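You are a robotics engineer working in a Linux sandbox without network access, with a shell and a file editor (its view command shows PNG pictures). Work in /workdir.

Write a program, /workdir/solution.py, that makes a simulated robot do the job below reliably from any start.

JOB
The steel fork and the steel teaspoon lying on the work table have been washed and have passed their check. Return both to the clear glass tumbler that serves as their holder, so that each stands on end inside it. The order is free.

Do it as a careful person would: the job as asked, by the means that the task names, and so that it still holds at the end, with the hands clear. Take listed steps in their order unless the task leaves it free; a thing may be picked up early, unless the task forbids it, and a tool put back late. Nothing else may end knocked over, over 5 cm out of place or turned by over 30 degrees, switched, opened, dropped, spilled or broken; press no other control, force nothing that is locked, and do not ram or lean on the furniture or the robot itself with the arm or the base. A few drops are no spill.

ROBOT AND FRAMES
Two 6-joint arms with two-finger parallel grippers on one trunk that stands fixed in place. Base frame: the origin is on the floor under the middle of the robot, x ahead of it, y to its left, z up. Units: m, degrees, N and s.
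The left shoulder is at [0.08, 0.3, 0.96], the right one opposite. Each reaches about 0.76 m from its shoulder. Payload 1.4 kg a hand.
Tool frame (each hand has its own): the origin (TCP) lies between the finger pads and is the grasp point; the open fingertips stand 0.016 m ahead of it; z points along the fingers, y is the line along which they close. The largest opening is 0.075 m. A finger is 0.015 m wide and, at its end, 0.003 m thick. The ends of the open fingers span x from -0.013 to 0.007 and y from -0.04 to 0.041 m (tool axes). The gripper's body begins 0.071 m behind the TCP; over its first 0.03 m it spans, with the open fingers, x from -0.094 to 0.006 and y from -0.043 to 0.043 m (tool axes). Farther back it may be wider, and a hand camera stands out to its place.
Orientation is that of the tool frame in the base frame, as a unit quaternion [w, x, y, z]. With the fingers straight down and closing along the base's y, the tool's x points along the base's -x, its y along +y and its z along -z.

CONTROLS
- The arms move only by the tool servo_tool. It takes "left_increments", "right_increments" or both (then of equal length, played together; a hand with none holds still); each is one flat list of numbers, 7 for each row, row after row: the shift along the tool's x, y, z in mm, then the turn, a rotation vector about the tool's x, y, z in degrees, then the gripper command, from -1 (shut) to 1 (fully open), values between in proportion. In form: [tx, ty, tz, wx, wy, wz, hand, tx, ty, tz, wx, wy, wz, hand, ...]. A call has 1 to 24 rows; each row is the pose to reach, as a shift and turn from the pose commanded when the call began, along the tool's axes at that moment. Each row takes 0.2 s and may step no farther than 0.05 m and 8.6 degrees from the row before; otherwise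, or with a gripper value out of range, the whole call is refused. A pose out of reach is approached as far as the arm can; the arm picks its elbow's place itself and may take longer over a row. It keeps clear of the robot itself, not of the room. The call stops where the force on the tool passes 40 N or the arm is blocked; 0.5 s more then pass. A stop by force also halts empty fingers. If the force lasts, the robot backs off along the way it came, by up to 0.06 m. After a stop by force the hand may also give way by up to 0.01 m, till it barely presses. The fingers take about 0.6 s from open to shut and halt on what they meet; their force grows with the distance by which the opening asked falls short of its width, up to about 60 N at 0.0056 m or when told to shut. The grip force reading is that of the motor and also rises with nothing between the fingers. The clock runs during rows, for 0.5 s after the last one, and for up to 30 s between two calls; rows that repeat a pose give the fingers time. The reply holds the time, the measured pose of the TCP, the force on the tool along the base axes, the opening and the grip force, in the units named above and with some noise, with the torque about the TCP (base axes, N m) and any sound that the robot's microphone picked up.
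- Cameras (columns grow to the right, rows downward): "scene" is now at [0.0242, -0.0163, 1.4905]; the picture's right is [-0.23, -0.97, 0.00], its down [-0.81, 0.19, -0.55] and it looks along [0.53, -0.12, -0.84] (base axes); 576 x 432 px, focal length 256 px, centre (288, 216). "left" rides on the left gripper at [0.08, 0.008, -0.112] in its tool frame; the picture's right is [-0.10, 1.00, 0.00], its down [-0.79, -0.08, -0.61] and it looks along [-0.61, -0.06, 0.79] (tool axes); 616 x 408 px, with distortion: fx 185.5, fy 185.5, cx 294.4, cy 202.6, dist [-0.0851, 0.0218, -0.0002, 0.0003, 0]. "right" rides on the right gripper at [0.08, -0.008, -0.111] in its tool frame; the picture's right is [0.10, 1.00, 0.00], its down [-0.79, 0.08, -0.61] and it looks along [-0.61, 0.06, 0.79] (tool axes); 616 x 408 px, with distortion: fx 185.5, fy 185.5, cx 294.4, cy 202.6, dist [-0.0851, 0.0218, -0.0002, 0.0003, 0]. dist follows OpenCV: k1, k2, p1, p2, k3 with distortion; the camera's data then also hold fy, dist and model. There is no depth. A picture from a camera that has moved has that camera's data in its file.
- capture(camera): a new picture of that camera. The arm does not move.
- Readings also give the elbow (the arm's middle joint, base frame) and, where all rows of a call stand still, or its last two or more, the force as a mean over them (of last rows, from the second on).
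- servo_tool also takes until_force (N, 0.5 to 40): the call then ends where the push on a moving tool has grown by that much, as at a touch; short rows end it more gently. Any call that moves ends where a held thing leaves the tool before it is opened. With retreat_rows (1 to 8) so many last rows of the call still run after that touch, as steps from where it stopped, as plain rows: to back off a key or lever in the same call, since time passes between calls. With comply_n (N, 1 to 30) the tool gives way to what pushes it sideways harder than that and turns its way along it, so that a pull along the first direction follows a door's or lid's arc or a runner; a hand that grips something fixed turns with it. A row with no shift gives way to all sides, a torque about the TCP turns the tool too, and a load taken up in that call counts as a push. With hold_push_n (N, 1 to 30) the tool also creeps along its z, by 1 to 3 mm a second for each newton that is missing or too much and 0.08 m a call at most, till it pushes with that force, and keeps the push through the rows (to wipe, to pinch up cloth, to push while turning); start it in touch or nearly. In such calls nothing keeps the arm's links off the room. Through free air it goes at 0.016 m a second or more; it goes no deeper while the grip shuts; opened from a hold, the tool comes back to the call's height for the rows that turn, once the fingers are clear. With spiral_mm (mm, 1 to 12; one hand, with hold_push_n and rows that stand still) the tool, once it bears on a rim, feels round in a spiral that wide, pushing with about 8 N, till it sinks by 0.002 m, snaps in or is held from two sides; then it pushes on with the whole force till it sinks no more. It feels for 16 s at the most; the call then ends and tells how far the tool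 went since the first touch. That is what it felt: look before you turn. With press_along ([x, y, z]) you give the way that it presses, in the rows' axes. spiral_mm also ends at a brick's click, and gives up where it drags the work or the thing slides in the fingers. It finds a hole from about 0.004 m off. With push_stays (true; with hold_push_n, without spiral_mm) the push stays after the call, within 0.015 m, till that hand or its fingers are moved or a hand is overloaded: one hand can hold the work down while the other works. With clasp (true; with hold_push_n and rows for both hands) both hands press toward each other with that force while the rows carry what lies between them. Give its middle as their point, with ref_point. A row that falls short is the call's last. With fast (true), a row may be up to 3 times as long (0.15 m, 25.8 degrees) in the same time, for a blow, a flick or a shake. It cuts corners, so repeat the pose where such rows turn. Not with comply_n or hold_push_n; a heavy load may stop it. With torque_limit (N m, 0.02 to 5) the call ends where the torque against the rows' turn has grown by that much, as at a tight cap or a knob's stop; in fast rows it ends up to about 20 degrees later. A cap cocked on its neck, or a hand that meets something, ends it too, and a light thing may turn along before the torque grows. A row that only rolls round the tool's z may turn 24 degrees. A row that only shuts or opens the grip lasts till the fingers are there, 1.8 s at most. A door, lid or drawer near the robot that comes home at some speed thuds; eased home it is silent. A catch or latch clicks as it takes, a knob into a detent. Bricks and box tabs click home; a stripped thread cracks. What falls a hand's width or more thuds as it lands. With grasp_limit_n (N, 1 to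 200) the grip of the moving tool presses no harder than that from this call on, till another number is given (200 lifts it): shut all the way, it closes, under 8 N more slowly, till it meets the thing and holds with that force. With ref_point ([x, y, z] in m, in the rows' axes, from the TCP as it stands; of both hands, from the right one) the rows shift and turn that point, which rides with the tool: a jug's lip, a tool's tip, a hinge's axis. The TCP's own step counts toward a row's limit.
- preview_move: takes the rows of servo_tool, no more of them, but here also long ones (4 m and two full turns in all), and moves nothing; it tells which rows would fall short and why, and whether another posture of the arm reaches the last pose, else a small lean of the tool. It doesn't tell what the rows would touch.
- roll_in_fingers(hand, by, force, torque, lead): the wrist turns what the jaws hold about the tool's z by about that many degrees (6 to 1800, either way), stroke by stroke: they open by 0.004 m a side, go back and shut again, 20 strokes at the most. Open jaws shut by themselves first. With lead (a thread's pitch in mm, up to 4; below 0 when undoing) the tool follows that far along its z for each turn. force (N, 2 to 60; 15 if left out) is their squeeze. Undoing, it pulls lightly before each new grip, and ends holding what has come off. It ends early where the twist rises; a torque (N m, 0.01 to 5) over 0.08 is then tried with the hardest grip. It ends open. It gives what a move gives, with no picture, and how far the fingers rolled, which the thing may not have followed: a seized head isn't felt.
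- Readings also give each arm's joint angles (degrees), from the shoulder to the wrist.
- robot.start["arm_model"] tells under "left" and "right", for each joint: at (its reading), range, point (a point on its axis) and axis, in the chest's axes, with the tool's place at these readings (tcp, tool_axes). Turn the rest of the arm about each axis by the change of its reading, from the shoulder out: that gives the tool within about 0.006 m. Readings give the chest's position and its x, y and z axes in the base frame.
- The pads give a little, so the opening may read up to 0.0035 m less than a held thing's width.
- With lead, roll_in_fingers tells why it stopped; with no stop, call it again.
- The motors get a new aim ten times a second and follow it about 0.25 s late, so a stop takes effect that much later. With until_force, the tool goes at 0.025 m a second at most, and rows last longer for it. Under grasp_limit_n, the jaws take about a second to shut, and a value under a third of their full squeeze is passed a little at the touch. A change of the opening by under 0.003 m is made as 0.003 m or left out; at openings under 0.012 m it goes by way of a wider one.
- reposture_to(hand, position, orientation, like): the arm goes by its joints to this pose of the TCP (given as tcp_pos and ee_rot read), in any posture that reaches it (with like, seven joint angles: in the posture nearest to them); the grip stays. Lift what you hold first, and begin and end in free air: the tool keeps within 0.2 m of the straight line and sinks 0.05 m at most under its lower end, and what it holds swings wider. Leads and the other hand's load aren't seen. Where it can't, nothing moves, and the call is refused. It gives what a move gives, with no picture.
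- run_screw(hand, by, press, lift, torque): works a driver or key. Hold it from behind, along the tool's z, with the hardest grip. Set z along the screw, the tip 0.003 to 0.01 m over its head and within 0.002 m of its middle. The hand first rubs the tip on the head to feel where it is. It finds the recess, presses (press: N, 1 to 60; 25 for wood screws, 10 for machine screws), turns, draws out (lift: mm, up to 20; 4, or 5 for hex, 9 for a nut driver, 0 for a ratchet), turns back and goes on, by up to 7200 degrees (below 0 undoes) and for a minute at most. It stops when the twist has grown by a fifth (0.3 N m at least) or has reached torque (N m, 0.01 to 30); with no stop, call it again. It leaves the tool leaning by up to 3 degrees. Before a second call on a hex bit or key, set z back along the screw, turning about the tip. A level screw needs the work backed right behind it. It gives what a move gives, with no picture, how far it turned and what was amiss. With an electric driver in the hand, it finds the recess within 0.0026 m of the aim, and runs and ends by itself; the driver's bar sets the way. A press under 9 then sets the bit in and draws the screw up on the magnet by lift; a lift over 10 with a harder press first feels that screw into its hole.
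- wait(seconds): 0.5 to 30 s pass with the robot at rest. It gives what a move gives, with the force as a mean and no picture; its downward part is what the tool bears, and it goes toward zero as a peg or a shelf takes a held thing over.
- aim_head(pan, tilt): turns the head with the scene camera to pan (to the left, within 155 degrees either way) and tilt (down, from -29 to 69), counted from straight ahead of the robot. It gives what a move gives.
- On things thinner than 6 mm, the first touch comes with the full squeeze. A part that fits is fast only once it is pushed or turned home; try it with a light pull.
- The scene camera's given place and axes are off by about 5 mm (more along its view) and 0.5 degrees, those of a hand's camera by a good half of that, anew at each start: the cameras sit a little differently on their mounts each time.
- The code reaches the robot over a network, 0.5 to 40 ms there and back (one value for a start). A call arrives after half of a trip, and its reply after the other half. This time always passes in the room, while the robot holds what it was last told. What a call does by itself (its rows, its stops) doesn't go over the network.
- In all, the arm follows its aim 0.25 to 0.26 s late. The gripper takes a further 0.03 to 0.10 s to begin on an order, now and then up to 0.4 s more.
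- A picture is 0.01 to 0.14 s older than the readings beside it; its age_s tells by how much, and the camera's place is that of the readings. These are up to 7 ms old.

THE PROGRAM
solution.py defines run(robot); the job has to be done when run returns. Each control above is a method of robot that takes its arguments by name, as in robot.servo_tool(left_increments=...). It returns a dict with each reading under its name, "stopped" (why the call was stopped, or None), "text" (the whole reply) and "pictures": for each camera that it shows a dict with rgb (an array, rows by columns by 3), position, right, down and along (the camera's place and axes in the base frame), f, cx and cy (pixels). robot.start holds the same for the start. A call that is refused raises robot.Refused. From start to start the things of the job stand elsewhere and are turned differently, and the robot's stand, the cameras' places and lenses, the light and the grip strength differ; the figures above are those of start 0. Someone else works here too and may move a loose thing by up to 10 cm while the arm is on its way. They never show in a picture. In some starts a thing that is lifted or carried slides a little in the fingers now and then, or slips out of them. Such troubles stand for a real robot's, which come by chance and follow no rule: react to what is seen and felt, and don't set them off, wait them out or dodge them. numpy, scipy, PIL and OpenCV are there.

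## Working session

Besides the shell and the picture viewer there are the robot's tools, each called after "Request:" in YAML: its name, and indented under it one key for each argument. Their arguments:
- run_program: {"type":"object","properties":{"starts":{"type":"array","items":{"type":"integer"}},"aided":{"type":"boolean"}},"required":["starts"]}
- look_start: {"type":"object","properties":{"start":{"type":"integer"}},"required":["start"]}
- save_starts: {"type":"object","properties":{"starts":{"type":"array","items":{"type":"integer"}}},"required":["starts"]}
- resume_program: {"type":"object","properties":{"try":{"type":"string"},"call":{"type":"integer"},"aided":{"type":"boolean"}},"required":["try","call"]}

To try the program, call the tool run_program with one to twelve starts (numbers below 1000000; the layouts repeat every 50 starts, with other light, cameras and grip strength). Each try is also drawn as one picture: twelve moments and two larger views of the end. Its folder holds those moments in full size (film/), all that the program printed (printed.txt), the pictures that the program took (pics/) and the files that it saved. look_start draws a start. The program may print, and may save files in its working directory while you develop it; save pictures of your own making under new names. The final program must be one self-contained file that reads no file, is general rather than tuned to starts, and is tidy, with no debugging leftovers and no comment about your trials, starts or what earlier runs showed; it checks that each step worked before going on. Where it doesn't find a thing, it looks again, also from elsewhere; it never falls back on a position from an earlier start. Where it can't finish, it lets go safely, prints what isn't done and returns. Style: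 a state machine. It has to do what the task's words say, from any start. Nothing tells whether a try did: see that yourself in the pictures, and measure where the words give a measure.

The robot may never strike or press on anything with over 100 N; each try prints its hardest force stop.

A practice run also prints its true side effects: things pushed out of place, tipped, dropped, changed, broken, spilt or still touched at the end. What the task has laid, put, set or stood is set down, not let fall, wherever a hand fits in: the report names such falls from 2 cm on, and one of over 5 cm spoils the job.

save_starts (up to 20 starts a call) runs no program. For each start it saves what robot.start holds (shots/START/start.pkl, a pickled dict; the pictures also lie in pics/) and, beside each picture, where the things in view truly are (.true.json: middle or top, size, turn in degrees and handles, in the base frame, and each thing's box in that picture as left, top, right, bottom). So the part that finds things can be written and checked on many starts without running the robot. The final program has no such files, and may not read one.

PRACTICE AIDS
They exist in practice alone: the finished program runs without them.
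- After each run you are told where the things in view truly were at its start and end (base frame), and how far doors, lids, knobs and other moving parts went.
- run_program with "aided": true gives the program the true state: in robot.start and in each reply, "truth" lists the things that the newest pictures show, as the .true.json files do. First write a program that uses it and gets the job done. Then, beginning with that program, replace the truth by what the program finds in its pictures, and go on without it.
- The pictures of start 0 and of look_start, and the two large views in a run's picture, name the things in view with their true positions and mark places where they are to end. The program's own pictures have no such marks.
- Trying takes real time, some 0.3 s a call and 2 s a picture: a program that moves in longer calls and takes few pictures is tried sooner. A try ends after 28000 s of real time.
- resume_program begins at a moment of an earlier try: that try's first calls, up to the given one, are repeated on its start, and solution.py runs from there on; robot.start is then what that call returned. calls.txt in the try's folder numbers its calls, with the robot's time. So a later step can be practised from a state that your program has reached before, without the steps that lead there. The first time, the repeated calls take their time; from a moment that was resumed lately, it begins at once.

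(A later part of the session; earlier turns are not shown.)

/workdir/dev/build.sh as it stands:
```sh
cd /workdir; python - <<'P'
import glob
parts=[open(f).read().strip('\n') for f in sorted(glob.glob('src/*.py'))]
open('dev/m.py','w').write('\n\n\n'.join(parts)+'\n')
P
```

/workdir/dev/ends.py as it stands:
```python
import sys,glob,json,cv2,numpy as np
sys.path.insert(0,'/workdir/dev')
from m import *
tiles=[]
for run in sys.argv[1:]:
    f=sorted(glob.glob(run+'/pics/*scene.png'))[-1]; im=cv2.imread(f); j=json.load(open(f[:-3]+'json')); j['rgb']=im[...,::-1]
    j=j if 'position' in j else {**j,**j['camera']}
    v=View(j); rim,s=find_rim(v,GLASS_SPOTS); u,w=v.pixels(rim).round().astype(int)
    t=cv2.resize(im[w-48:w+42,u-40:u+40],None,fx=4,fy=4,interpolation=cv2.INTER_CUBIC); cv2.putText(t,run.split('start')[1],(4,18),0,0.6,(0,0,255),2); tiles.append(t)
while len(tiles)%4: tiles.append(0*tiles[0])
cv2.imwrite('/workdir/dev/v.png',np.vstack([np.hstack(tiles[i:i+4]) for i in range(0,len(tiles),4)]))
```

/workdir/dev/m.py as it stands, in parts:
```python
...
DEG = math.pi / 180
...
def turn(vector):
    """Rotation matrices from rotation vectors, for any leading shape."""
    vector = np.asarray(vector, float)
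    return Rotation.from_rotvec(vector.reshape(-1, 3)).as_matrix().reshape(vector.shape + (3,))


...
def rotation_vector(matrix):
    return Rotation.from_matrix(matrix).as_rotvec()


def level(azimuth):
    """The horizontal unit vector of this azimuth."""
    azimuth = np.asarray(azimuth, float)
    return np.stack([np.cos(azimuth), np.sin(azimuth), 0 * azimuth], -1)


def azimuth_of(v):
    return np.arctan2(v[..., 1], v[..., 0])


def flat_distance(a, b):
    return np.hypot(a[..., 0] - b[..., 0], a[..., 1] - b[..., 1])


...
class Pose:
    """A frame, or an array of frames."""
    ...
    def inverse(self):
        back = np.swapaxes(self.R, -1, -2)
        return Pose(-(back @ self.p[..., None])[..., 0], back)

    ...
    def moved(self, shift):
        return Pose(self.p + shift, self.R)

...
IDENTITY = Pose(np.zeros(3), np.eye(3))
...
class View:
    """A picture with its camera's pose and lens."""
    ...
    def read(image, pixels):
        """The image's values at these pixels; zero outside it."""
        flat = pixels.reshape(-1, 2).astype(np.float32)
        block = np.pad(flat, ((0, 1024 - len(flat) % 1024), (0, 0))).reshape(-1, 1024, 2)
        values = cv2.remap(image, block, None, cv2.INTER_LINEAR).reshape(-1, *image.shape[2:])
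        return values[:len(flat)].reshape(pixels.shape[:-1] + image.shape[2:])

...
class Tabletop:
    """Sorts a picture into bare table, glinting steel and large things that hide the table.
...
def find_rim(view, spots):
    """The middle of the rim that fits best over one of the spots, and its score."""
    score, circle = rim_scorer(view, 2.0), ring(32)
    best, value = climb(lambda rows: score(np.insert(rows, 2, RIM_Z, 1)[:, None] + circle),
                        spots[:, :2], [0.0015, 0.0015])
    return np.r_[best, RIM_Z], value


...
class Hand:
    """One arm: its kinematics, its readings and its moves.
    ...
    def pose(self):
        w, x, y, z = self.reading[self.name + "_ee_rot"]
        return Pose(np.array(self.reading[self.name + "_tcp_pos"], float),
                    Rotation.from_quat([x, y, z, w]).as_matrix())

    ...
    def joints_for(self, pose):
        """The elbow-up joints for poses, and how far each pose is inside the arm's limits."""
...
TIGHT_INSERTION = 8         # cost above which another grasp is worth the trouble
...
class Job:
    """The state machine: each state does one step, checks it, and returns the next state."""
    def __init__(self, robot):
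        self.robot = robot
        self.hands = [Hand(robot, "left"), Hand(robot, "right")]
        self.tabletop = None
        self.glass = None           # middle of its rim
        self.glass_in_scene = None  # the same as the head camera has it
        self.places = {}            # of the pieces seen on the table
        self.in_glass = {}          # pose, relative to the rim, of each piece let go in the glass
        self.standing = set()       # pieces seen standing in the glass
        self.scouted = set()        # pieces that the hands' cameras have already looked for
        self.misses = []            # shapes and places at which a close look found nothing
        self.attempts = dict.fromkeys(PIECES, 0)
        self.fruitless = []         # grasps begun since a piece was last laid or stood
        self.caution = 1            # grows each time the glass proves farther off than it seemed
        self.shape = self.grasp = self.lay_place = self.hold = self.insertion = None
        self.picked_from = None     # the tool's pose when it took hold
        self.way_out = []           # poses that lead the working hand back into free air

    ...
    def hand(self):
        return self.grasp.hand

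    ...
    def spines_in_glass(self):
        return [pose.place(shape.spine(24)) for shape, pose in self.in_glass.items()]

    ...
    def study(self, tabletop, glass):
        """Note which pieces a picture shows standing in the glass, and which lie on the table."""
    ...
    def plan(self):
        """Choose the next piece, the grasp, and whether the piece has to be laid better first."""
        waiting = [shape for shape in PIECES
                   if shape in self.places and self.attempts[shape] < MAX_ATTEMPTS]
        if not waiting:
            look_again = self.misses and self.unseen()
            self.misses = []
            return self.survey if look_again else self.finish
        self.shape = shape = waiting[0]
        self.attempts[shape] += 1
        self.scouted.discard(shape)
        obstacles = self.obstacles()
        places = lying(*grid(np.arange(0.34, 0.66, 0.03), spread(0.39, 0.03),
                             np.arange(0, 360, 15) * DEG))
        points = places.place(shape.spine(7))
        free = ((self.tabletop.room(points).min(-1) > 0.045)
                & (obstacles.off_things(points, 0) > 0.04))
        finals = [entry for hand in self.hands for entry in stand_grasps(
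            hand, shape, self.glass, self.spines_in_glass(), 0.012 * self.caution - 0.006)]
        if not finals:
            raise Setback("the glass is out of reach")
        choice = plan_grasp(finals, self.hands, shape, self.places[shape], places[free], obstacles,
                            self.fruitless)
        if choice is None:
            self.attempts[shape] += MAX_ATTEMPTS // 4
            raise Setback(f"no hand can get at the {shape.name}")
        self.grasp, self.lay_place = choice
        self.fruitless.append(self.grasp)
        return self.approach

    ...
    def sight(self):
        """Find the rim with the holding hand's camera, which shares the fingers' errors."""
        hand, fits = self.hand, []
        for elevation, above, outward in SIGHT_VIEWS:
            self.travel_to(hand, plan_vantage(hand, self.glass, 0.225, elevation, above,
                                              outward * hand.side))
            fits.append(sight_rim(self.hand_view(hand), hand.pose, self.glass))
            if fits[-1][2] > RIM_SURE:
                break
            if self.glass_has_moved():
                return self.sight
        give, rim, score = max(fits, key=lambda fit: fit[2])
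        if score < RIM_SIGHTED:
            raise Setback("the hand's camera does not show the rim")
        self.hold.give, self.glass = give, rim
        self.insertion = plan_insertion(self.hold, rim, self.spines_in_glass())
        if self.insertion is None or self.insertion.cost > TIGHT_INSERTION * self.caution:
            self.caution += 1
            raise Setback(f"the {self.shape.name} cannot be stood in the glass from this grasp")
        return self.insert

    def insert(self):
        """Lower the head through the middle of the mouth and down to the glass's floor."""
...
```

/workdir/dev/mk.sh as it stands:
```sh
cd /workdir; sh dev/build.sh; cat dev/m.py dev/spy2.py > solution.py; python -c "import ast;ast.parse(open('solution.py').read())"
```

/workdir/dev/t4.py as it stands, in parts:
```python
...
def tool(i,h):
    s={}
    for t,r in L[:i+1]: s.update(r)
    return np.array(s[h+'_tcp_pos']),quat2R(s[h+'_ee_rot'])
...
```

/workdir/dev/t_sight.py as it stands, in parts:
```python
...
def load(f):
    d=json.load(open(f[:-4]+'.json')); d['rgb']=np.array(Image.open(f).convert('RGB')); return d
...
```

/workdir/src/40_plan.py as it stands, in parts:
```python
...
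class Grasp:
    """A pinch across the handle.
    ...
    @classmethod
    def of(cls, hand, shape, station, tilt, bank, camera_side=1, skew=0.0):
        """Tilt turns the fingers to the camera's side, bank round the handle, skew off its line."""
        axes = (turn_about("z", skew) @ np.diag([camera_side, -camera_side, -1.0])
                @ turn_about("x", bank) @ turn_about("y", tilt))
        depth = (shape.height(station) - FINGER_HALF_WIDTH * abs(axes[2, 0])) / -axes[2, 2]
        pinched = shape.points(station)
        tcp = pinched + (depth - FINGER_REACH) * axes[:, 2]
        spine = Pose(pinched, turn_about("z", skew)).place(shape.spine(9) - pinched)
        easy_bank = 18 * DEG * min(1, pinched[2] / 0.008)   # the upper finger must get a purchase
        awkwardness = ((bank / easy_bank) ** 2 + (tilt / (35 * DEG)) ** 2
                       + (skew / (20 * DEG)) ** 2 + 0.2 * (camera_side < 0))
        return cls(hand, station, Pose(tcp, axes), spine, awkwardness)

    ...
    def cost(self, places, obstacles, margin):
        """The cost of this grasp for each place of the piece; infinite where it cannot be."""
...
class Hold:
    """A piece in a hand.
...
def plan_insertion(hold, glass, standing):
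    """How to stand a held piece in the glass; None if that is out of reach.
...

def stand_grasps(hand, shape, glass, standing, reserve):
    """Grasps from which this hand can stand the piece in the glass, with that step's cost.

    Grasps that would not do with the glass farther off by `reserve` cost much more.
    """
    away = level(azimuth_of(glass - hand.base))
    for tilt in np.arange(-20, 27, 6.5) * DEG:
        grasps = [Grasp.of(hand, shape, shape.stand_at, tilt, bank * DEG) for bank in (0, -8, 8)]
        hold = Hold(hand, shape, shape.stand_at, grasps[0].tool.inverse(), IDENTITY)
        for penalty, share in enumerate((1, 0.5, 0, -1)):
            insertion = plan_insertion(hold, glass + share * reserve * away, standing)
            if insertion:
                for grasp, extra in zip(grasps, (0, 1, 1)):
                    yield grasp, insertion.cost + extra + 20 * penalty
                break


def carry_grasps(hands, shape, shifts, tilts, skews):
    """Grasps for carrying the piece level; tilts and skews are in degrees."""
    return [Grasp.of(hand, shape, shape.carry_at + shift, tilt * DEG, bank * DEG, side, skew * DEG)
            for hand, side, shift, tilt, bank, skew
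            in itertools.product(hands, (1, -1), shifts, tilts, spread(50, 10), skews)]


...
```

View /workdir/dev/v.png

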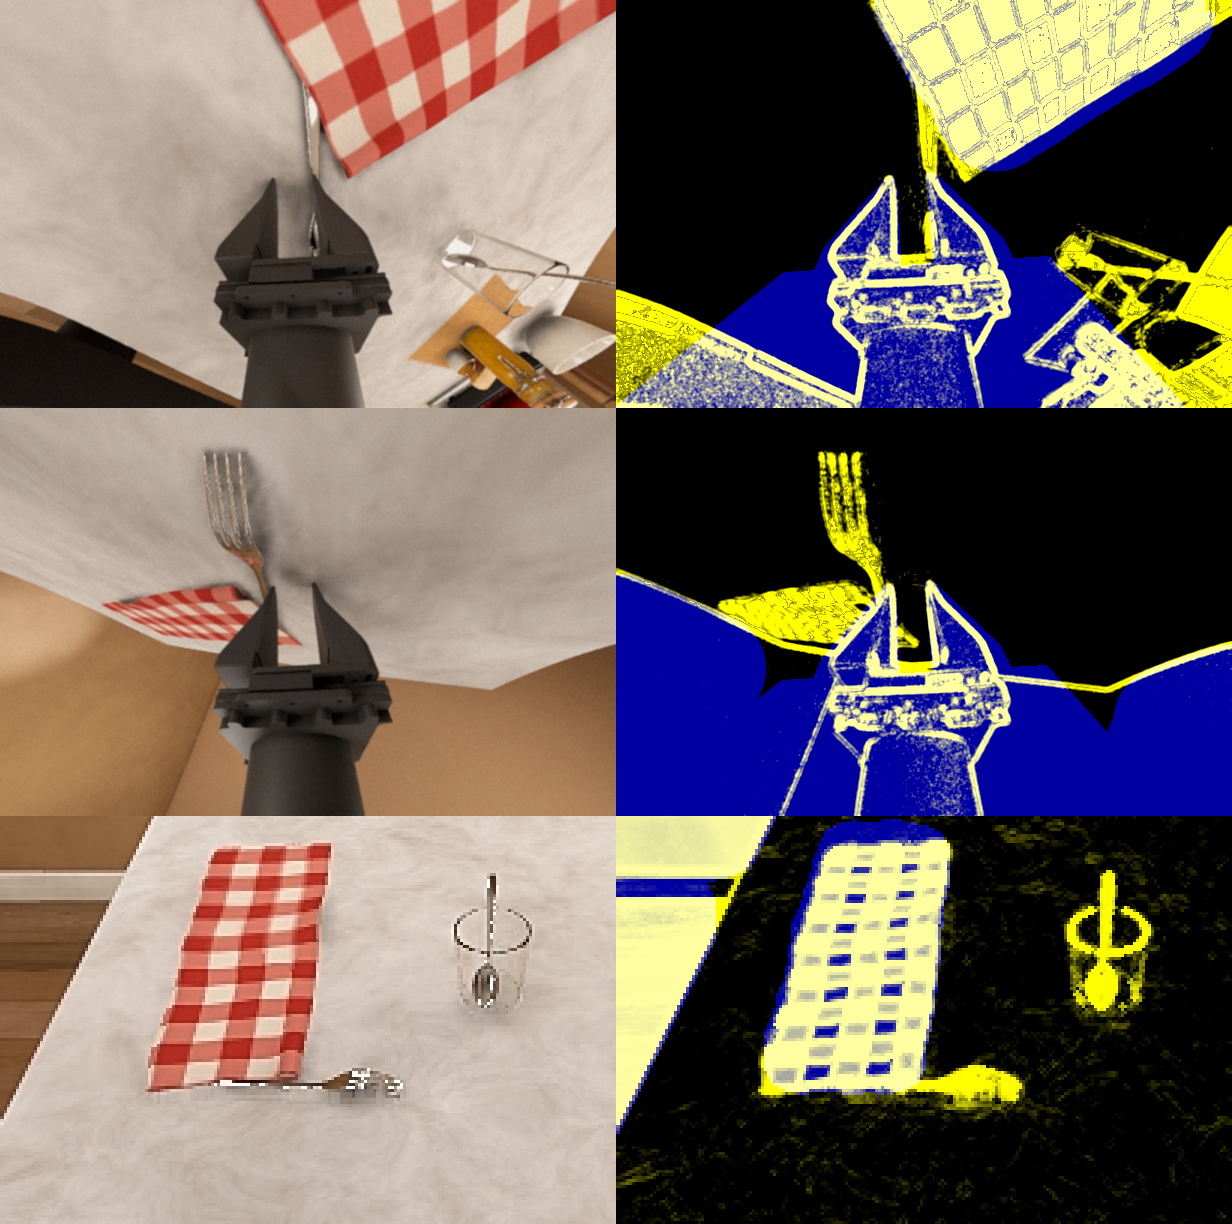

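```bash
cd /workdir && cat > dev/t61.py <<'EOF'
import re,sys,glob,os,numpy as np
rows=[];P=[]
for d in sorted(glob.glob('runs/0[2-6]*')):
    if not os.path.exists(d+'/trace.txt'): continue
    L=open(d+'/trace.txt').read().split('\n')
    g=None;shape=None;sg=None
    for i,l in enumerate(L):
        m=re.match(r'\s+grasp (\w+) z \[(.*?)\] x \[(.*?)\] st (\S+)',l)
        if m: g=(m[1],np.array(m[2].split(),float),np.array(m[3].split(),float),float(m[4]))
        m=re.match(r'\s+find_near (\w+) \S+ at.*tilt (\d+)',l)
        if m: shape=m[1]; tilt=int(m[2])
        m=re.match(r'(sight|lay) call \d+ t \d+ gap (\S+)',l)
        if m and g and any(x.startswith('pinch') for x in L[max(0,i-16):i]) and not any(x.startswith(('insert','sight')) for x in L[max(0,i-4):i]):
            y=np.cross(g[1],g[2]); P.append((d[5:],shape,g[3],abs(np.degrees(np.arcsin(y[2]))),float(m[2]),tilt,m[1]))
P=[p for p in P if p[5]<25]
print(len(P))
for sh in('fork','teaspoon'):
  for kind in('sight','lay'):
    for lo,hi in((0,3),(3,13),(13,25),(25,60)):
        q=[p for p in P if p[1]==sh and p[6]==kind and lo<=p[3]<hi]
        if q: print(sh,kind,lo,hi,len(q),'rolled',sum(p[4]<4 for p in q),[p[0] for p in q if p[4]<4][:6])
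EOF
python dev/t61.py; grep -l "cannot be stood" runs/0[2-6]*/printed.txt | tr '\n' ' '
```

```text
336
fork sight 0 3 91 rolled 0 []
fork sight 3 13 28 rolled 3 ['022_start83', '023_start83', '064_start533']
fork lay 0 3 31 rolled 0 []
fork lay 3 13 11 rolled 0 []
fork lay 13 25 1 rolled 0 []
teaspoon sight 0 3 97 rolled 2 ['022_start83', '061_start440']
teaspoon sight 3 13 15 rolled 5 ['031_start222', '039_start230', '043_start246', '058_start436', '064_start536']
teaspoon lay 0 3 26 rolled 2 ['040_start236', '063_start440']
teaspoon lay 3 13 22 rolled 7 ['022_start96', '023_start72', '025_start109', '039_start234', '043_start246', '043_start290']
teaspoon lay 13 25 8 rolled 8 ['024_start53', '025_start140', '027_start203', '040_start244', '059_start440', '061_start440']
teaspoon lay 25 60 6 rolled 6 ['023_start90', '025_start115', '043_start240', '043_start390', '058_start440', '064_start540']
runs/039_start228/printed.txt runs/043_start278/printed.txt runs/054_start436/printed.txt runs/064_start533/printed.txt runs/064_start536/printed.txt 
```

```bash
cd /workdir && cat > dev/t62.py <<'EOF'
import re,sys,glob,os,pickle,numpy as np
sys.path.insert(0,'dev'); from m import *
rows=[]
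for d in sorted(glob.glob('runs/0[3-6]*')):
    if not os.path.exists(d+'/log.pkl') or d[5:8] in('032','033','034','035','036','037','038','061','062','063','059'): continue
    L=pickle.load(open(d+'/log.pkl','rb'))
    for k,kw,r in L:
        if k=='mark' and kw.get('tag')=='insert' and kw.get('glass') is not None:
            b=np.array([0.06,0.3 if kw['hand']=='left' else -0.3,.96]); a=level(azimuth_of(kw['glass']-b))
            rows.append((d[5:],kw['hand'],kw['shape'],flat_distance(kw['scene_glass'],b),(kw['glass']-kw['scene_glass'])@a))
pickle.dump(rows,open('dev/off.pkl','wb'))
o=np.array([r[4] for r in rows])*1000; D=np.array([r[3] for r in rows])
print(len(o),o.mean(),o.std(),np.percentile(o,[2,10,25,50,75,90,98]).round())
for lo,hi in((0,.6),(.6,.68),(.68,.72),(.72,.9)):
    m=(D>=lo)&(D<hi); print(lo,hi,m.sum(),o[m].mean().round(),o[m].std().round())
for h in('left','right'):
    m=np.array([r[1]==h for r in rows]); print(h,m.sum(),o[m].mean().round(),o[m].std().round())
EOF
python dev/t62.py
```

```text
129 -1.110381085714037 12.217912659032402 [-26. -15.  -8.  -1.   7.  13.  27.]
0 0.6 17 -0.0 9.0
0.6 0.68 34 1.0 10.0
0.68 0.72 22 -4.0 10.0
0.72 0.9 56 -1.0 15.0
left 59 -1.0 12.0
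right 70 -1.0 13.0
```

```bash
cd /workdir && cat > dev/t63.py <<'EOF'
import sys,pickle,numpy as np
sys.path.insert(0,'dev'); from m import *
np.set_printoptions(precision=1,suppress=True,linewidth=200)
run=sys.argv[1]; a,b=int(sys.argv[2]),int(sys.argv[3])
L=[x for x in pickle.load(open(run+'/log.pkl','rb')) if x[0]!='mark']
class R: start=L[0][2]
Hs={h:Hand(R,h) for h in('left','right')}
for n,(k,kw,r) in enumerate(L):
    if k!='servo_tool': continue
    h='left' if 'left_increments' in kw else 'right'; H=Hs[h]
    inc=np.array(kw[h+'_increments']).reshape(-1,7)
    poses=H.commanded@Pose(inc[:,:3]/1000,turn(inc[:,3:6]*DEG)); H.reading=r
    H.commanded=H.pose if r['stopped'] or any('out of reach' in a for a in r) else poses[-1]
    if a<=n<=b:
        q,s=H.joints_for(poses[-1])
        print(n,len(inc),'cmd',(poses.p[-1]-[0,0,.9])*1000,'read-cmd',(H.pose.p-poses.p[-1])*1000,'rot',rotation_vector(poses.R[-1].T@H.pose.R)/DEG,'qcmd',q[1:4]/DEG,'spare',round(s*1000,1),'q',np.array(r[h+'_joint angles'])[[1,3,4]],'F',np.round(r[h+'_wrist_force']),r['stopped'] and 'STOP')
EOF
python dev/t63.py runs/064_start533 89 95; python dev/t63.py runs/064_start533 139 153; python - <<'EOF'
import pickle
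L=[x for x in pickle.load(open('/workdir/runs/064_start533/log.pkl','rb')) if x[0]!='mark']
print(L[150][2]['text'][:900])
EOF
```

```text
89 4 cmd [598.4 -57.  199.1] read-cmd [ 0.6  2.3 -5.7] rot [-0.3  1.1 -0.1] qcmd [48.7 30.3 36.1] spare 4.4 q [49.4 29.2 37.5] F [-3.  2. -2.] None
91 15 cmd [674.  -42.3 228.3] read-cmd [-2.7 -0.8  3.4] rot [ 0.1  0.5 -0.1] qcmd [ 45.7  55.1 -14.2] spare 32.2 q [ 45.1  54.7 -12.8] F [ 7. -4.  3.] None
92 15 cmd [748.6 -17.4 218.4] read-cmd [ 0.9 -2.   0.6] rot [0.1 1.1 0. ] qcmd [ 70.7  29.9 -34.6] spare 4.1 q [ 71.3  27.5 -31.7] F [ 8. -4.  1.] STOP
94 7 cmd [734.1 -12.3 269. ] read-cmd [  5.6  -2.9 -26.9] rot [ 0.1  2.7 -0. ] qcmd [ 62.8  32.8 -28.5] spare 6.1 q [ 64.2  33.8 -28.2] F [ 0. -0. -2.] None
95 14 cmd [705.2  97.8 150.8] read-cmd [ -2.1  -2.8 -11.2] rot [-0.6  1.3  0.6] qcmd [53.5 33.8 29.2] spare 6.9 q [53.8 34.6 29.3] F [-10.   4.  -4.] None
139 15 cmd [676.5 -42.8 227.7] read-cmd [-3.5 -2.7  5. ] rot [ 0.4  0.3 -0.3] qcmd [ 46.3  54.4 -14.6] spare 31.2 q [ 45.9  53.8 -13.2] F [ 2. -1.  4.] None
140 15 cmd [749.7 -18.3 215.6] read-cmd [  2.2  -3.  -10.4] rot [0.1 2.  0. ] qcmd [ 71.7  28.6 -34.3] spare 3.4 q [ 72.4  27.8 -32.2] F [ 8. -4.  1.] None
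141 2 cmd [747.5 -15.4 226. ] read-cmd [  1.2  -3.2 -14.9] rot [ 0.2  1.7 -0. ] qcmd [ 69.6  30.3 -34. ] spare 4.4 q [ 69.7  32.  -34. ] F [-14.   5.  -3.] None
142 3 cmd [748.5 -15.1 230.5] read-cmd [  4.   -3.2 -18.8] rot [-0.1  2.1  0. ] qcmd [ 70.6  27.3 -32. ] spare 2.7 q [ 72.3  26.4 -30.5] F [13. -6. -1.] None
143 3 cmd [745.7 -15.1 234.5] read-cmd [  2.2  -3.  -16.2] rot [-0.   1.8 -0. ] qcmd [ 68.8  30.  -32.8] spare 4.2 q [ 69.4  30.8 -32.5] F [ 3. -1. -2.] None
145 5 cmd [747.5 -15.3 211. ] read-cmd [-1.2 -0.9 -1.1] rot [-0.2  1.   0. ] qcmd [ 69.3  34.4 -37.7] spare 7.4 q [ 68.1  36.1 -37.1] F [-14.   6.  -1.] None
146 7 cmd [750.9 -17.5 164.7] read-cmd [-0.1 -2.2  3.9] rot [-0.1  0.6 -0. ] qcmd [ 73.1  37.3 -44.4] spare 9.9 q [ 72.6  36.8 -42.9] F [ 4. -2.  2.] None
147 4 cmd [749.5 -19.2 151.9] read-cmd [-0.3 -1.2  5.1] rot [ 0.1 -0.3  0.1] qcmd [ 71.9  40.4 -43.9] spare 12.9 q [ 71.8  39.9 -43.6] F [ 6. -3. -1.] None
148 3 cmd [749.3 -23.4 142.8] read-cmd [0.1 1.7 8.4] rot [ 0.1 -1.6 -0. ] qcmd [ 71.8  40.5 -41.4] spare 13.0 q [ 71.8  40.1 -42.6] F [-2.  1.  0.] None
149 4 cmd [752.5 -27.9 131.6] read-cmd [-0.3  3.4 20. ] rot [ 0.3 -3.   0.1] qcmd [ 73.6  37.  -37.4] spare 9.6 q [ 73.   36.6 -39.4] F [-3.  2.  1.] None
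150 5 cmd [756.5 -31.3 117.2] read-cmd [ 0.4  3.3 35.5] rot [ 0.2 -5.6 -0. ] qcmd [ 76.4  32.4 -33.2] spare 5.8 q [ 77.   28.5 -35.5] F [12. -6.  0.] STOP
152 7 cmd [752.5 -27.9 131.6] read-cmd [-1.3  1.9  0.9] rot [ 0.2 -0.4 -0.1] qcmd [ 73.6  37.  -37.4] spare 9.6 q [ 72.6  39.3 -39. ] F [-10.   6.  -2.] None
153 4 cmd [749.3 -23.4 142.8] read-cmd [-0.3 -1.2 -7.5] rot [ 0.1  1.5 -0. ] qcmd [ 71.8  40.5 -41.4] spare 13.0 q [ 71.5  41.4 -40.5] F [-14.   7.   1.] None
time: 292.0
left_tcp_pos: [0.7569, -0.028, 1.0527]
left_ee_rot: [0.8, 0.123, 0.56, -0.175]
left_wrist_force: [11.8, -5.8, 0.5]
left_ft_torque: [0.01, 0.04, -0.03]
left_width: 0.0023
left_finger_force: 31.0
left_joint angles: [25.4, 77.0, 0.0, 28.5, -35.5, 90.6, -0.3]
left_elbow: [0.31, 0.1809, 1.02]
right_tcp_pos: [0.2428, -0.5187, 1.0797]
right_ee_rot: [0.346, 0.389, 0.839, -0.16]
right_wrist_force: [0.2, -0.1, 0.1]
right_ft_torque: [0.03, 0.01, -0.01]
right_width: 0.0238
right_finger_force: 0.0
right_joint angles: [-50.3, -25.0, 0.0, 109.8, 50.4, 89.6, -0.3]
right_elbow: [0.0009, -0.2298, 1.1991]
left joints allow a turn about the tool's z of: [50.0, -60.0]
chest position: [-0.0001, 0.0001, 0.96]
chest axes: [[1.0, 0.0, 0.0], [0.0, 1.0, 0.0], [0.0, 0.0, 1.0]]
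head pan, tilt: [0.0, 48.0]
stops so far: 2
stopped in row 5 (left hand): the arm was blocked; the commanded pose is now the mea
```

```bash
cd /workdir && grep -E "^(insert|release|sight|END)|SETB|sight_rim" runs/064_start505/trace.txt | cut -c1-170; tail -12 runs/064_start501/trace.txt | cut -c1-200; python dev/ends.py runs/064*
```

```text
sight call 15 t 28 gap 6.6  
      sight_rim 0.78 give [-0.4  2.  -2.8] glass [-8  7]
insert call 17 t 31 gap 6.6 true-model(ahead,left,up) [ 1  4 -5] z [1.015, 1.126] tilt 45 lag -6 cost 0.5
release call 28 t 46 gap 6.6 true-model(ahead,left,up) [ 2  7 -5] z [0.909, 1.049] tilt 75 lag 7 
sight call 47 t 86 gap 8.4  
  SETBACK Setback('the right hand was stopped: stopped in row 7 (right hand): the held thing left the tool; the commanded pose is now the measured one')
sight call 75 t 139 gap 7.7  
      sight_rim 0.70 give [-0.4  1.4 -2. ] glass [-4  7]
insert call 77 t 143 gap 7.7 true-model(ahead,left,up) [ 6  3 -7] z [1.01, 1.131] tilt 32 lag -12 cost 1.5
  SETBACK Setback('the fork met something on its way down')
  SETBACK Setback('the right hand was stopped: stopped in row 7 (right hand): the held thing left the tool; the commanded pose is now the measured one')
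sight call 153 t 282 gap 7.7  
      sight_rim 0.69 give [-0.6  1.6 -2.4] glass [-5  7]
insert call 155 t 287 gap 7.7 true-model(ahead,left,up) [ 7  4 -4] z [1.01, 1.131] tilt 32 lag -13 cost 1.4
release call 167 t 305 gap 7.7 true-model(ahead,left,up) [ 3  4 -2] z [0.931, 1.126] tilt 77 lag 10 
      sight_rim 0.67 give [-0.5 -2.6  0. ] glass [ 6 -1]
      sight_rim 0.82 give [-0.5  2.3 -3.4] glass [-9  4]
END 179 343.0 [('fork', array([22, 22,  6]), [0.905, 1.091], 68), ('teaspoon', array([ 20,  10, -21]), [0.905, 1.036], 60)]
survey call 264 t 500   
    look scene call 268 
      find_rim 0.77 [ -7 -10]
      find_standing teaspoon 0.34 at [ 0.745 -0.034  0.969] hd -166 err [-19  -9  -7] yaw -154.0 tilt 68 z [0.908, 1.044]
      find_standing fork 0.61 at [ 0.76 -0.03  0.99] hd -165 err [  1 -10  -4] yaw -158.0 tilt 62 z [0.903, 1.086]
      find_standing teaspoon -0.00 at [ 0.754 -0.028  0.977] hd -160 err [-10  -3   1] yaw -154.0 tilt 68 z [0.908, 1.044]
      find_lying teaspoon 0.21 at [0.881 0.423 0.907] hd -170 err [117 448 -69] yaw -154.0 tilt 68 z [0.908, 1.044]
      find_lying fork 0.15 at [0.882 0.425 0.911] hd -176 err [123 445 -83] yaw -158.0 tilt 62 z [0.903, 1.086]
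plan call 268 t 508   
finish call 268 t 508   
report call 268 t 508   
END 268 508.3 [('fork', array([23,  9,  2]), [0.903, 1.086], 62), ('teaspoon', array([ 28,   4, -16]), [0.908, 1.044], 68)]
```

View /workdir/dev/v.png

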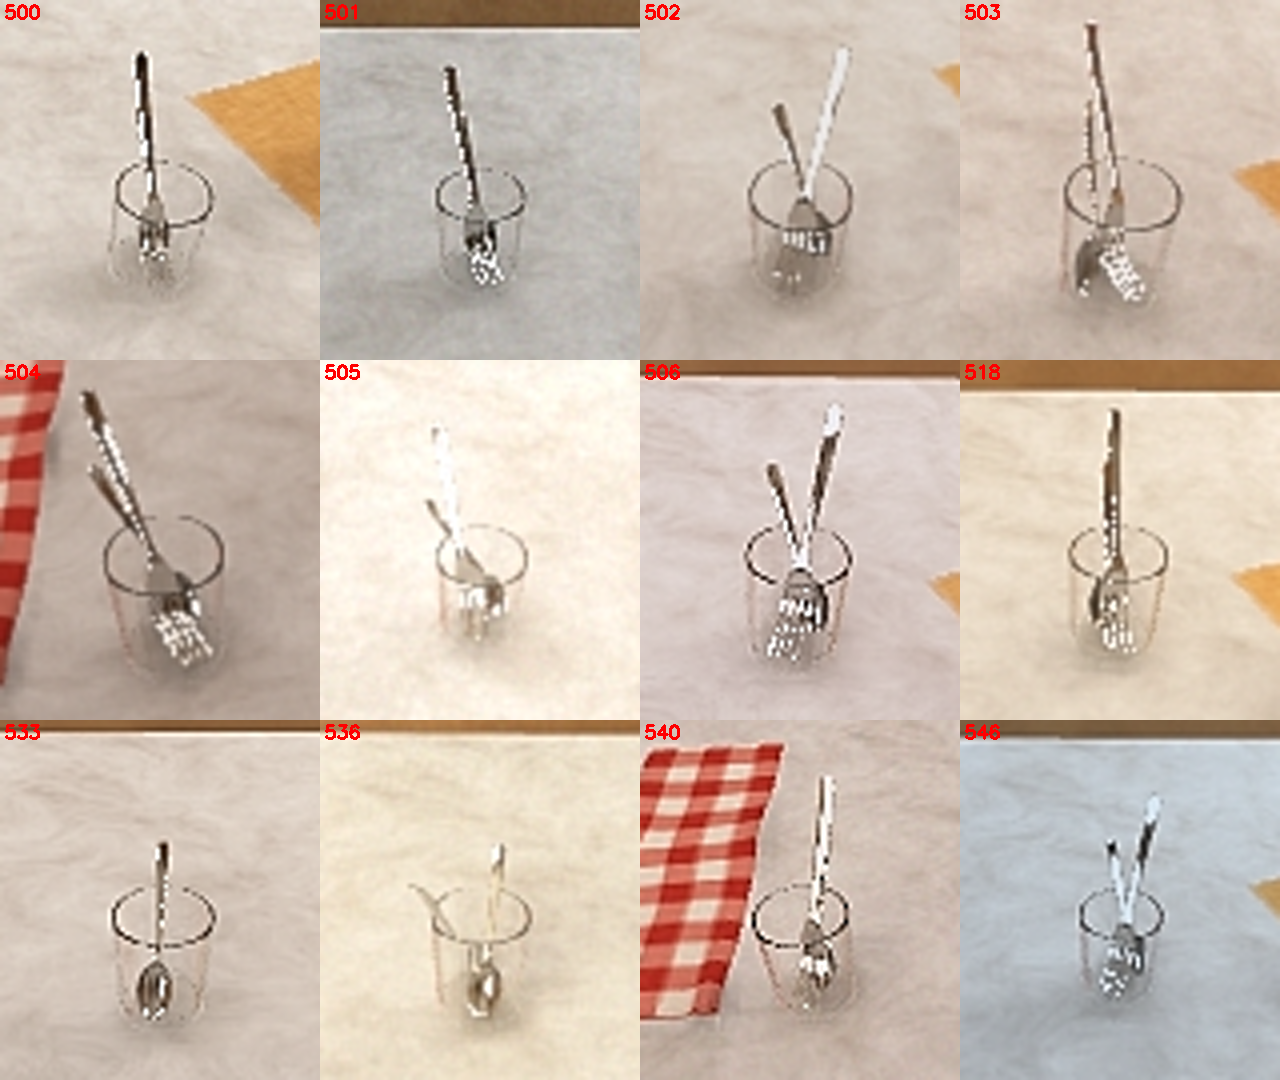

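```bash
cd /workdir && cp dev/m.py dev/m_064.py && python - <<'EOF'
p='src/40_plan.py'; s=open(p).read()
old=s[s.index("def stand_grasps("):s.index("def carry_grasps(")]
new='''def stand_grasps(hand, shape, glass, standing, reserve):
    """Grasps from which this hand can stand the piece in the glass, with that step's cost.

    None is banked, as that may roll the handle onto its edge.  Those that would not do with the
    glass farther off by `reserve` cost much more.
    """
    away = level(azimuth_of(glass - hand.base))
    for tilt in np.arange(-20, 27, 6.5) * DEG:
        grasp = Grasp.of(hand, shape, shape.stand_at, tilt)
        hold = Hold(hand, shape, shape.stand_at, grasp.tool.inverse(), IDENTITY)
        for penalty, farther in enumerate((reserve, reserve / 2, 0, -0.015)):
            insertion = plan_insertion(hold, glass + farther * away, standing)
            if insertion:
                yield grasp, insertion.cost + 20 * penalty
                break


'''
s=s.replace(old,new)
s=s.replace("def of(cls, hand, shape, station, tilt, bank, camera_side=1, skew=0.0):","def of(cls, hand, shape, station, tilt, bank=0.0, camera_side=1, skew=0.0):")
open(p,'w').write(s)
p='src/50_job.py'; s=open(p).read()
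s=s.replace("""        self.caution = 1            # grows each time the glass proves farther off than it seemed
""","""        self.reserve = dict.fromkeys(self.hands, 0.008)     # see stand_grasps
        self.tightness = TIGHT_INSERTION
""")
s=s.replace("""        finals = [entry for hand in self.hands for entry in stand_grasps(
            hand, shape, self.glass, self.spines_in_glass(), 0.012 * self.caution - 0.006)]
""","""        finals = [entry for hand in self.hands for entry in stand_grasps(
            hand, shape, self.glass, self.spines_in_glass(), self.reserve[hand])]
""")
s=s.replace("""        self.insertion = plan_insertion(self.hold, rim, self.spines_in_glass())
        if self.insertion is None or self.insertion.cost > TIGHT_INSERTION * self.caution:
            self.caution += 1
""","""        farther = flat_distance(rim, hand.base) - flat_distance(self.glass_in_scene, hand.base)
        self.reserve[hand] = max(self.reserve[hand], farther)
        self.insertion = plan_insertion(self.hold, rim, self.spines_in_glass())
        if self.insertion is None or self.insertion.cost > self.tightness:
            self.reserve[hand] += 0.006
            self.tightness += TIGHT_INSERTION
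""")
open(p,'w').write(s)
EOF
sh dev/build.sh; awk 'length>100' dev/m.py
cat > dev/t64.py <<'EOF'
import sys,pickle,glob,os,importlib,time,numpy as np
sys.path.insert(0,'dev')
mods=[importlib.import_module(n) for n in sys.argv[1:]]
seen={}
for d in sorted(glob.glob('runs/0[2-6]*')):
    if os.path.exists(d+'/log.pkl'):
        n=int(d.split('start')[1])%50
        if n not in seen and open(d+'/trace.txt').read().startswith('rise call 0 t 0') and 'resum' not in open(d+'/calls.txt').read(): seen[n]=d
print(len(seen))
for n,d in sorted(seen.items()):
    L=[x for x in pickle.load(open(d+'/log.pkl','rb')) if x[0]!='mark']
    pic=next(r for k,kw,r in L if k=='capture' and kw['camera']=='scene')['pictures']['scene']
    class R: start=L[0][2]
    line=f"{n:2d}"
    for M in mods:
        J=M.Job(R); v=M.View(pic); rim,_=M.find_rim(v,M.GLASS_SPOTS); J.glass=J.glass_in_scene=rim
        J.tabletop=M.Tabletop(v,M.WORK_CENTRE,0.15); J.study(J.tabletop,rim)
        line+=' ||'
        for sh in M.PIECES:
            if sh not in J.places: line+=' none'; continue
            seq=''
            for i in range(4):
                J.fruitless=[]; J.plan(); g=J.grasp
                seq+=g.hand.name[0].upper()+f"{abs(np.degrees(np.arcsin(g.tool.R[2,1]))):.0f}"+('>' if J.lay_place is not None else '')
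                if J.lay_place is None: break
                J.places[sh]=J.lay_place
            h=M.Hold(g.hand,sh,g.station,g.tool.inverse(),M.IDENTITY); ins=M.plan_insertion(h,rim,J.spines_in_glass())
            J.in_glass[sh]=(ins.inside@h.frame).moved(-rim); del J.places[sh]
            line+=f" {seq:12s}{ins.cost:4.1f}"
    print(line,flush=True)
EOF
timeout 570 python dev/t64.py m_064 m
```

```text
46
 0 || R0           0.4 R0           0.9 || R0           0.4 R0           0.9
 1 || R0           0.7 L0>R0        1.1 || R0           0.7 L0>R0        1.1
 2 || R0           0.4 L0           1.9 || R0           0.4 L0           1.9
 3 || R20>R0       0.4 L0>R0        0.9 || R20>R0       0.4 L0>R0        0.9
 4 || R0           0.8 L0>R0        1.0 || R0           0.8 L0>R0        1.0
 5 || R0           0.4 R8           1.0 || R0           0.4 L0>R0        0.9
 6 || R0           0.5 L0           3.1 || R0           0.5 L0           3.7
 8 || R8           2.2 L8           4.6 || R10>R0       2.9 L10>R0       2.7
 9 || R10>R0       2.3 L8           2.7 || R10>R0       2.8 L10>L0       2.1
12 || L0>L0        0.6 L0           1.0 || L0>L0        0.6 L0           1.0
13 || R10>R0       0.5 L0           1.6 || R10>R0       0.5 L0           1.6
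14 || R0           0.8 L0           1.9 || R0           0.8 L0           1.9
15 || R10>R0       1.3 R8           2.4 || R10>R0       1.3 L0>R0        2.3
16 || R0           0.5 L10>R0       1.1 || R0           0.5 L10>R0       1.1
17 || R0>R0        0.9 L0           2.0 || R0>R0        0.9 L0           2.0
18 || R0>R0        1.5 L10>R0       2.3 || R0>R0        1.5 L10>R0       2.3
19 || R0           0.4 L0           1.8 || R0           0.4 L0           1.8
20 || R0>R0        0.4 L20>L0       1.6 || R0>R0        0.4 L20>L0       1.6
21 || R0           0.4 L0           1.8 || R0           0.4 L0           1.8
22 || R0           0.6 L0           1.8 || R0           0.6 L0           1.8
23 || R0           0.4 L0           1.6 || R0           0.4 L0           1.6
24 || R0>R0        0.8 L0           1.9 || R0>R0        0.8 L0           1.9
25 || R0           2.2 L0           2.5 || R0           2.8 L0           2.2
26 || R0           0.4 L0           1.6 || R0           0.4 L0           1.6
27 || R0           1.0 L0           4.0 || R0           1.0 L0           4.0
28 || R0           2.1 R8           2.6 || R0           2.1 R10>R0       2.5
29 || R0           0.4 L8           2.6 || R0           0.4 L10>R0       0.9
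30 || R8           1.4 L10>R0       2.3 || R10>R0       1.3 L10>R0       2.3
31 || R10>R0       0.7 L0           5.1 || R10>R0       0.7 L0           5.1
32 || R0>L0        0.4 L0           1.0 || R0>L0        0.4 L0           1.0
33 || R0           0.8 L8           2.0 || R0           0.8 L10>R0       1.1
34 || R0>L0        0.4 L0           1.0 || R0>L0        0.4 L0           1.0
35 || R0           1.2 L0>L0        2.7 || R0           1.2 L0>L0        2.7
36 || R10>R0       3.6 L8           5.1 || R10>R0       3.6 L0           6.5
37 || R0           2.4 L0           2.7 || R0           2.4 L0           2.7
38 || R0           0.8 L0           1.6 || R0           0.8 L0           1.6
39 || R0           0.4 L0>L0        1.6 || R0           0.4 L0>L0        1.6
40 || L30>L0       0.4 L0>L0        0.9 || L30>L0       0.4 L0>L0        0.9
41 || R0>L0        1.2 L0           2.3 || R0>L0        1.2 L0           2.3
42 || R0>R0        3.5 L0           4.2 || R0>R0        3.5 L0           4.2
43 || R0           0.5 L0           2.6 || R0           0.5 L0           2.6
44 || R0>R0        1.1 L0           3.1 || R0>R0        1.1 L0           3.1
45 || R0           0.4 L8           1.7 || R0           0.4 L10>R0       0.9
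46 || R0>R0        0.5 L0           1.7 || R0>R0        0.5 L0           1.7
47 || R0>L0        0.5 L0           0.9 || R0>L0        0.5 L0           0.9
48 || R0>R0        2.9 L0           4.2 || R0>R0        2.9 L0           4.2
```

```bash
cd /workdir && sh dev/mk.sh
```

```text
(no output)
```

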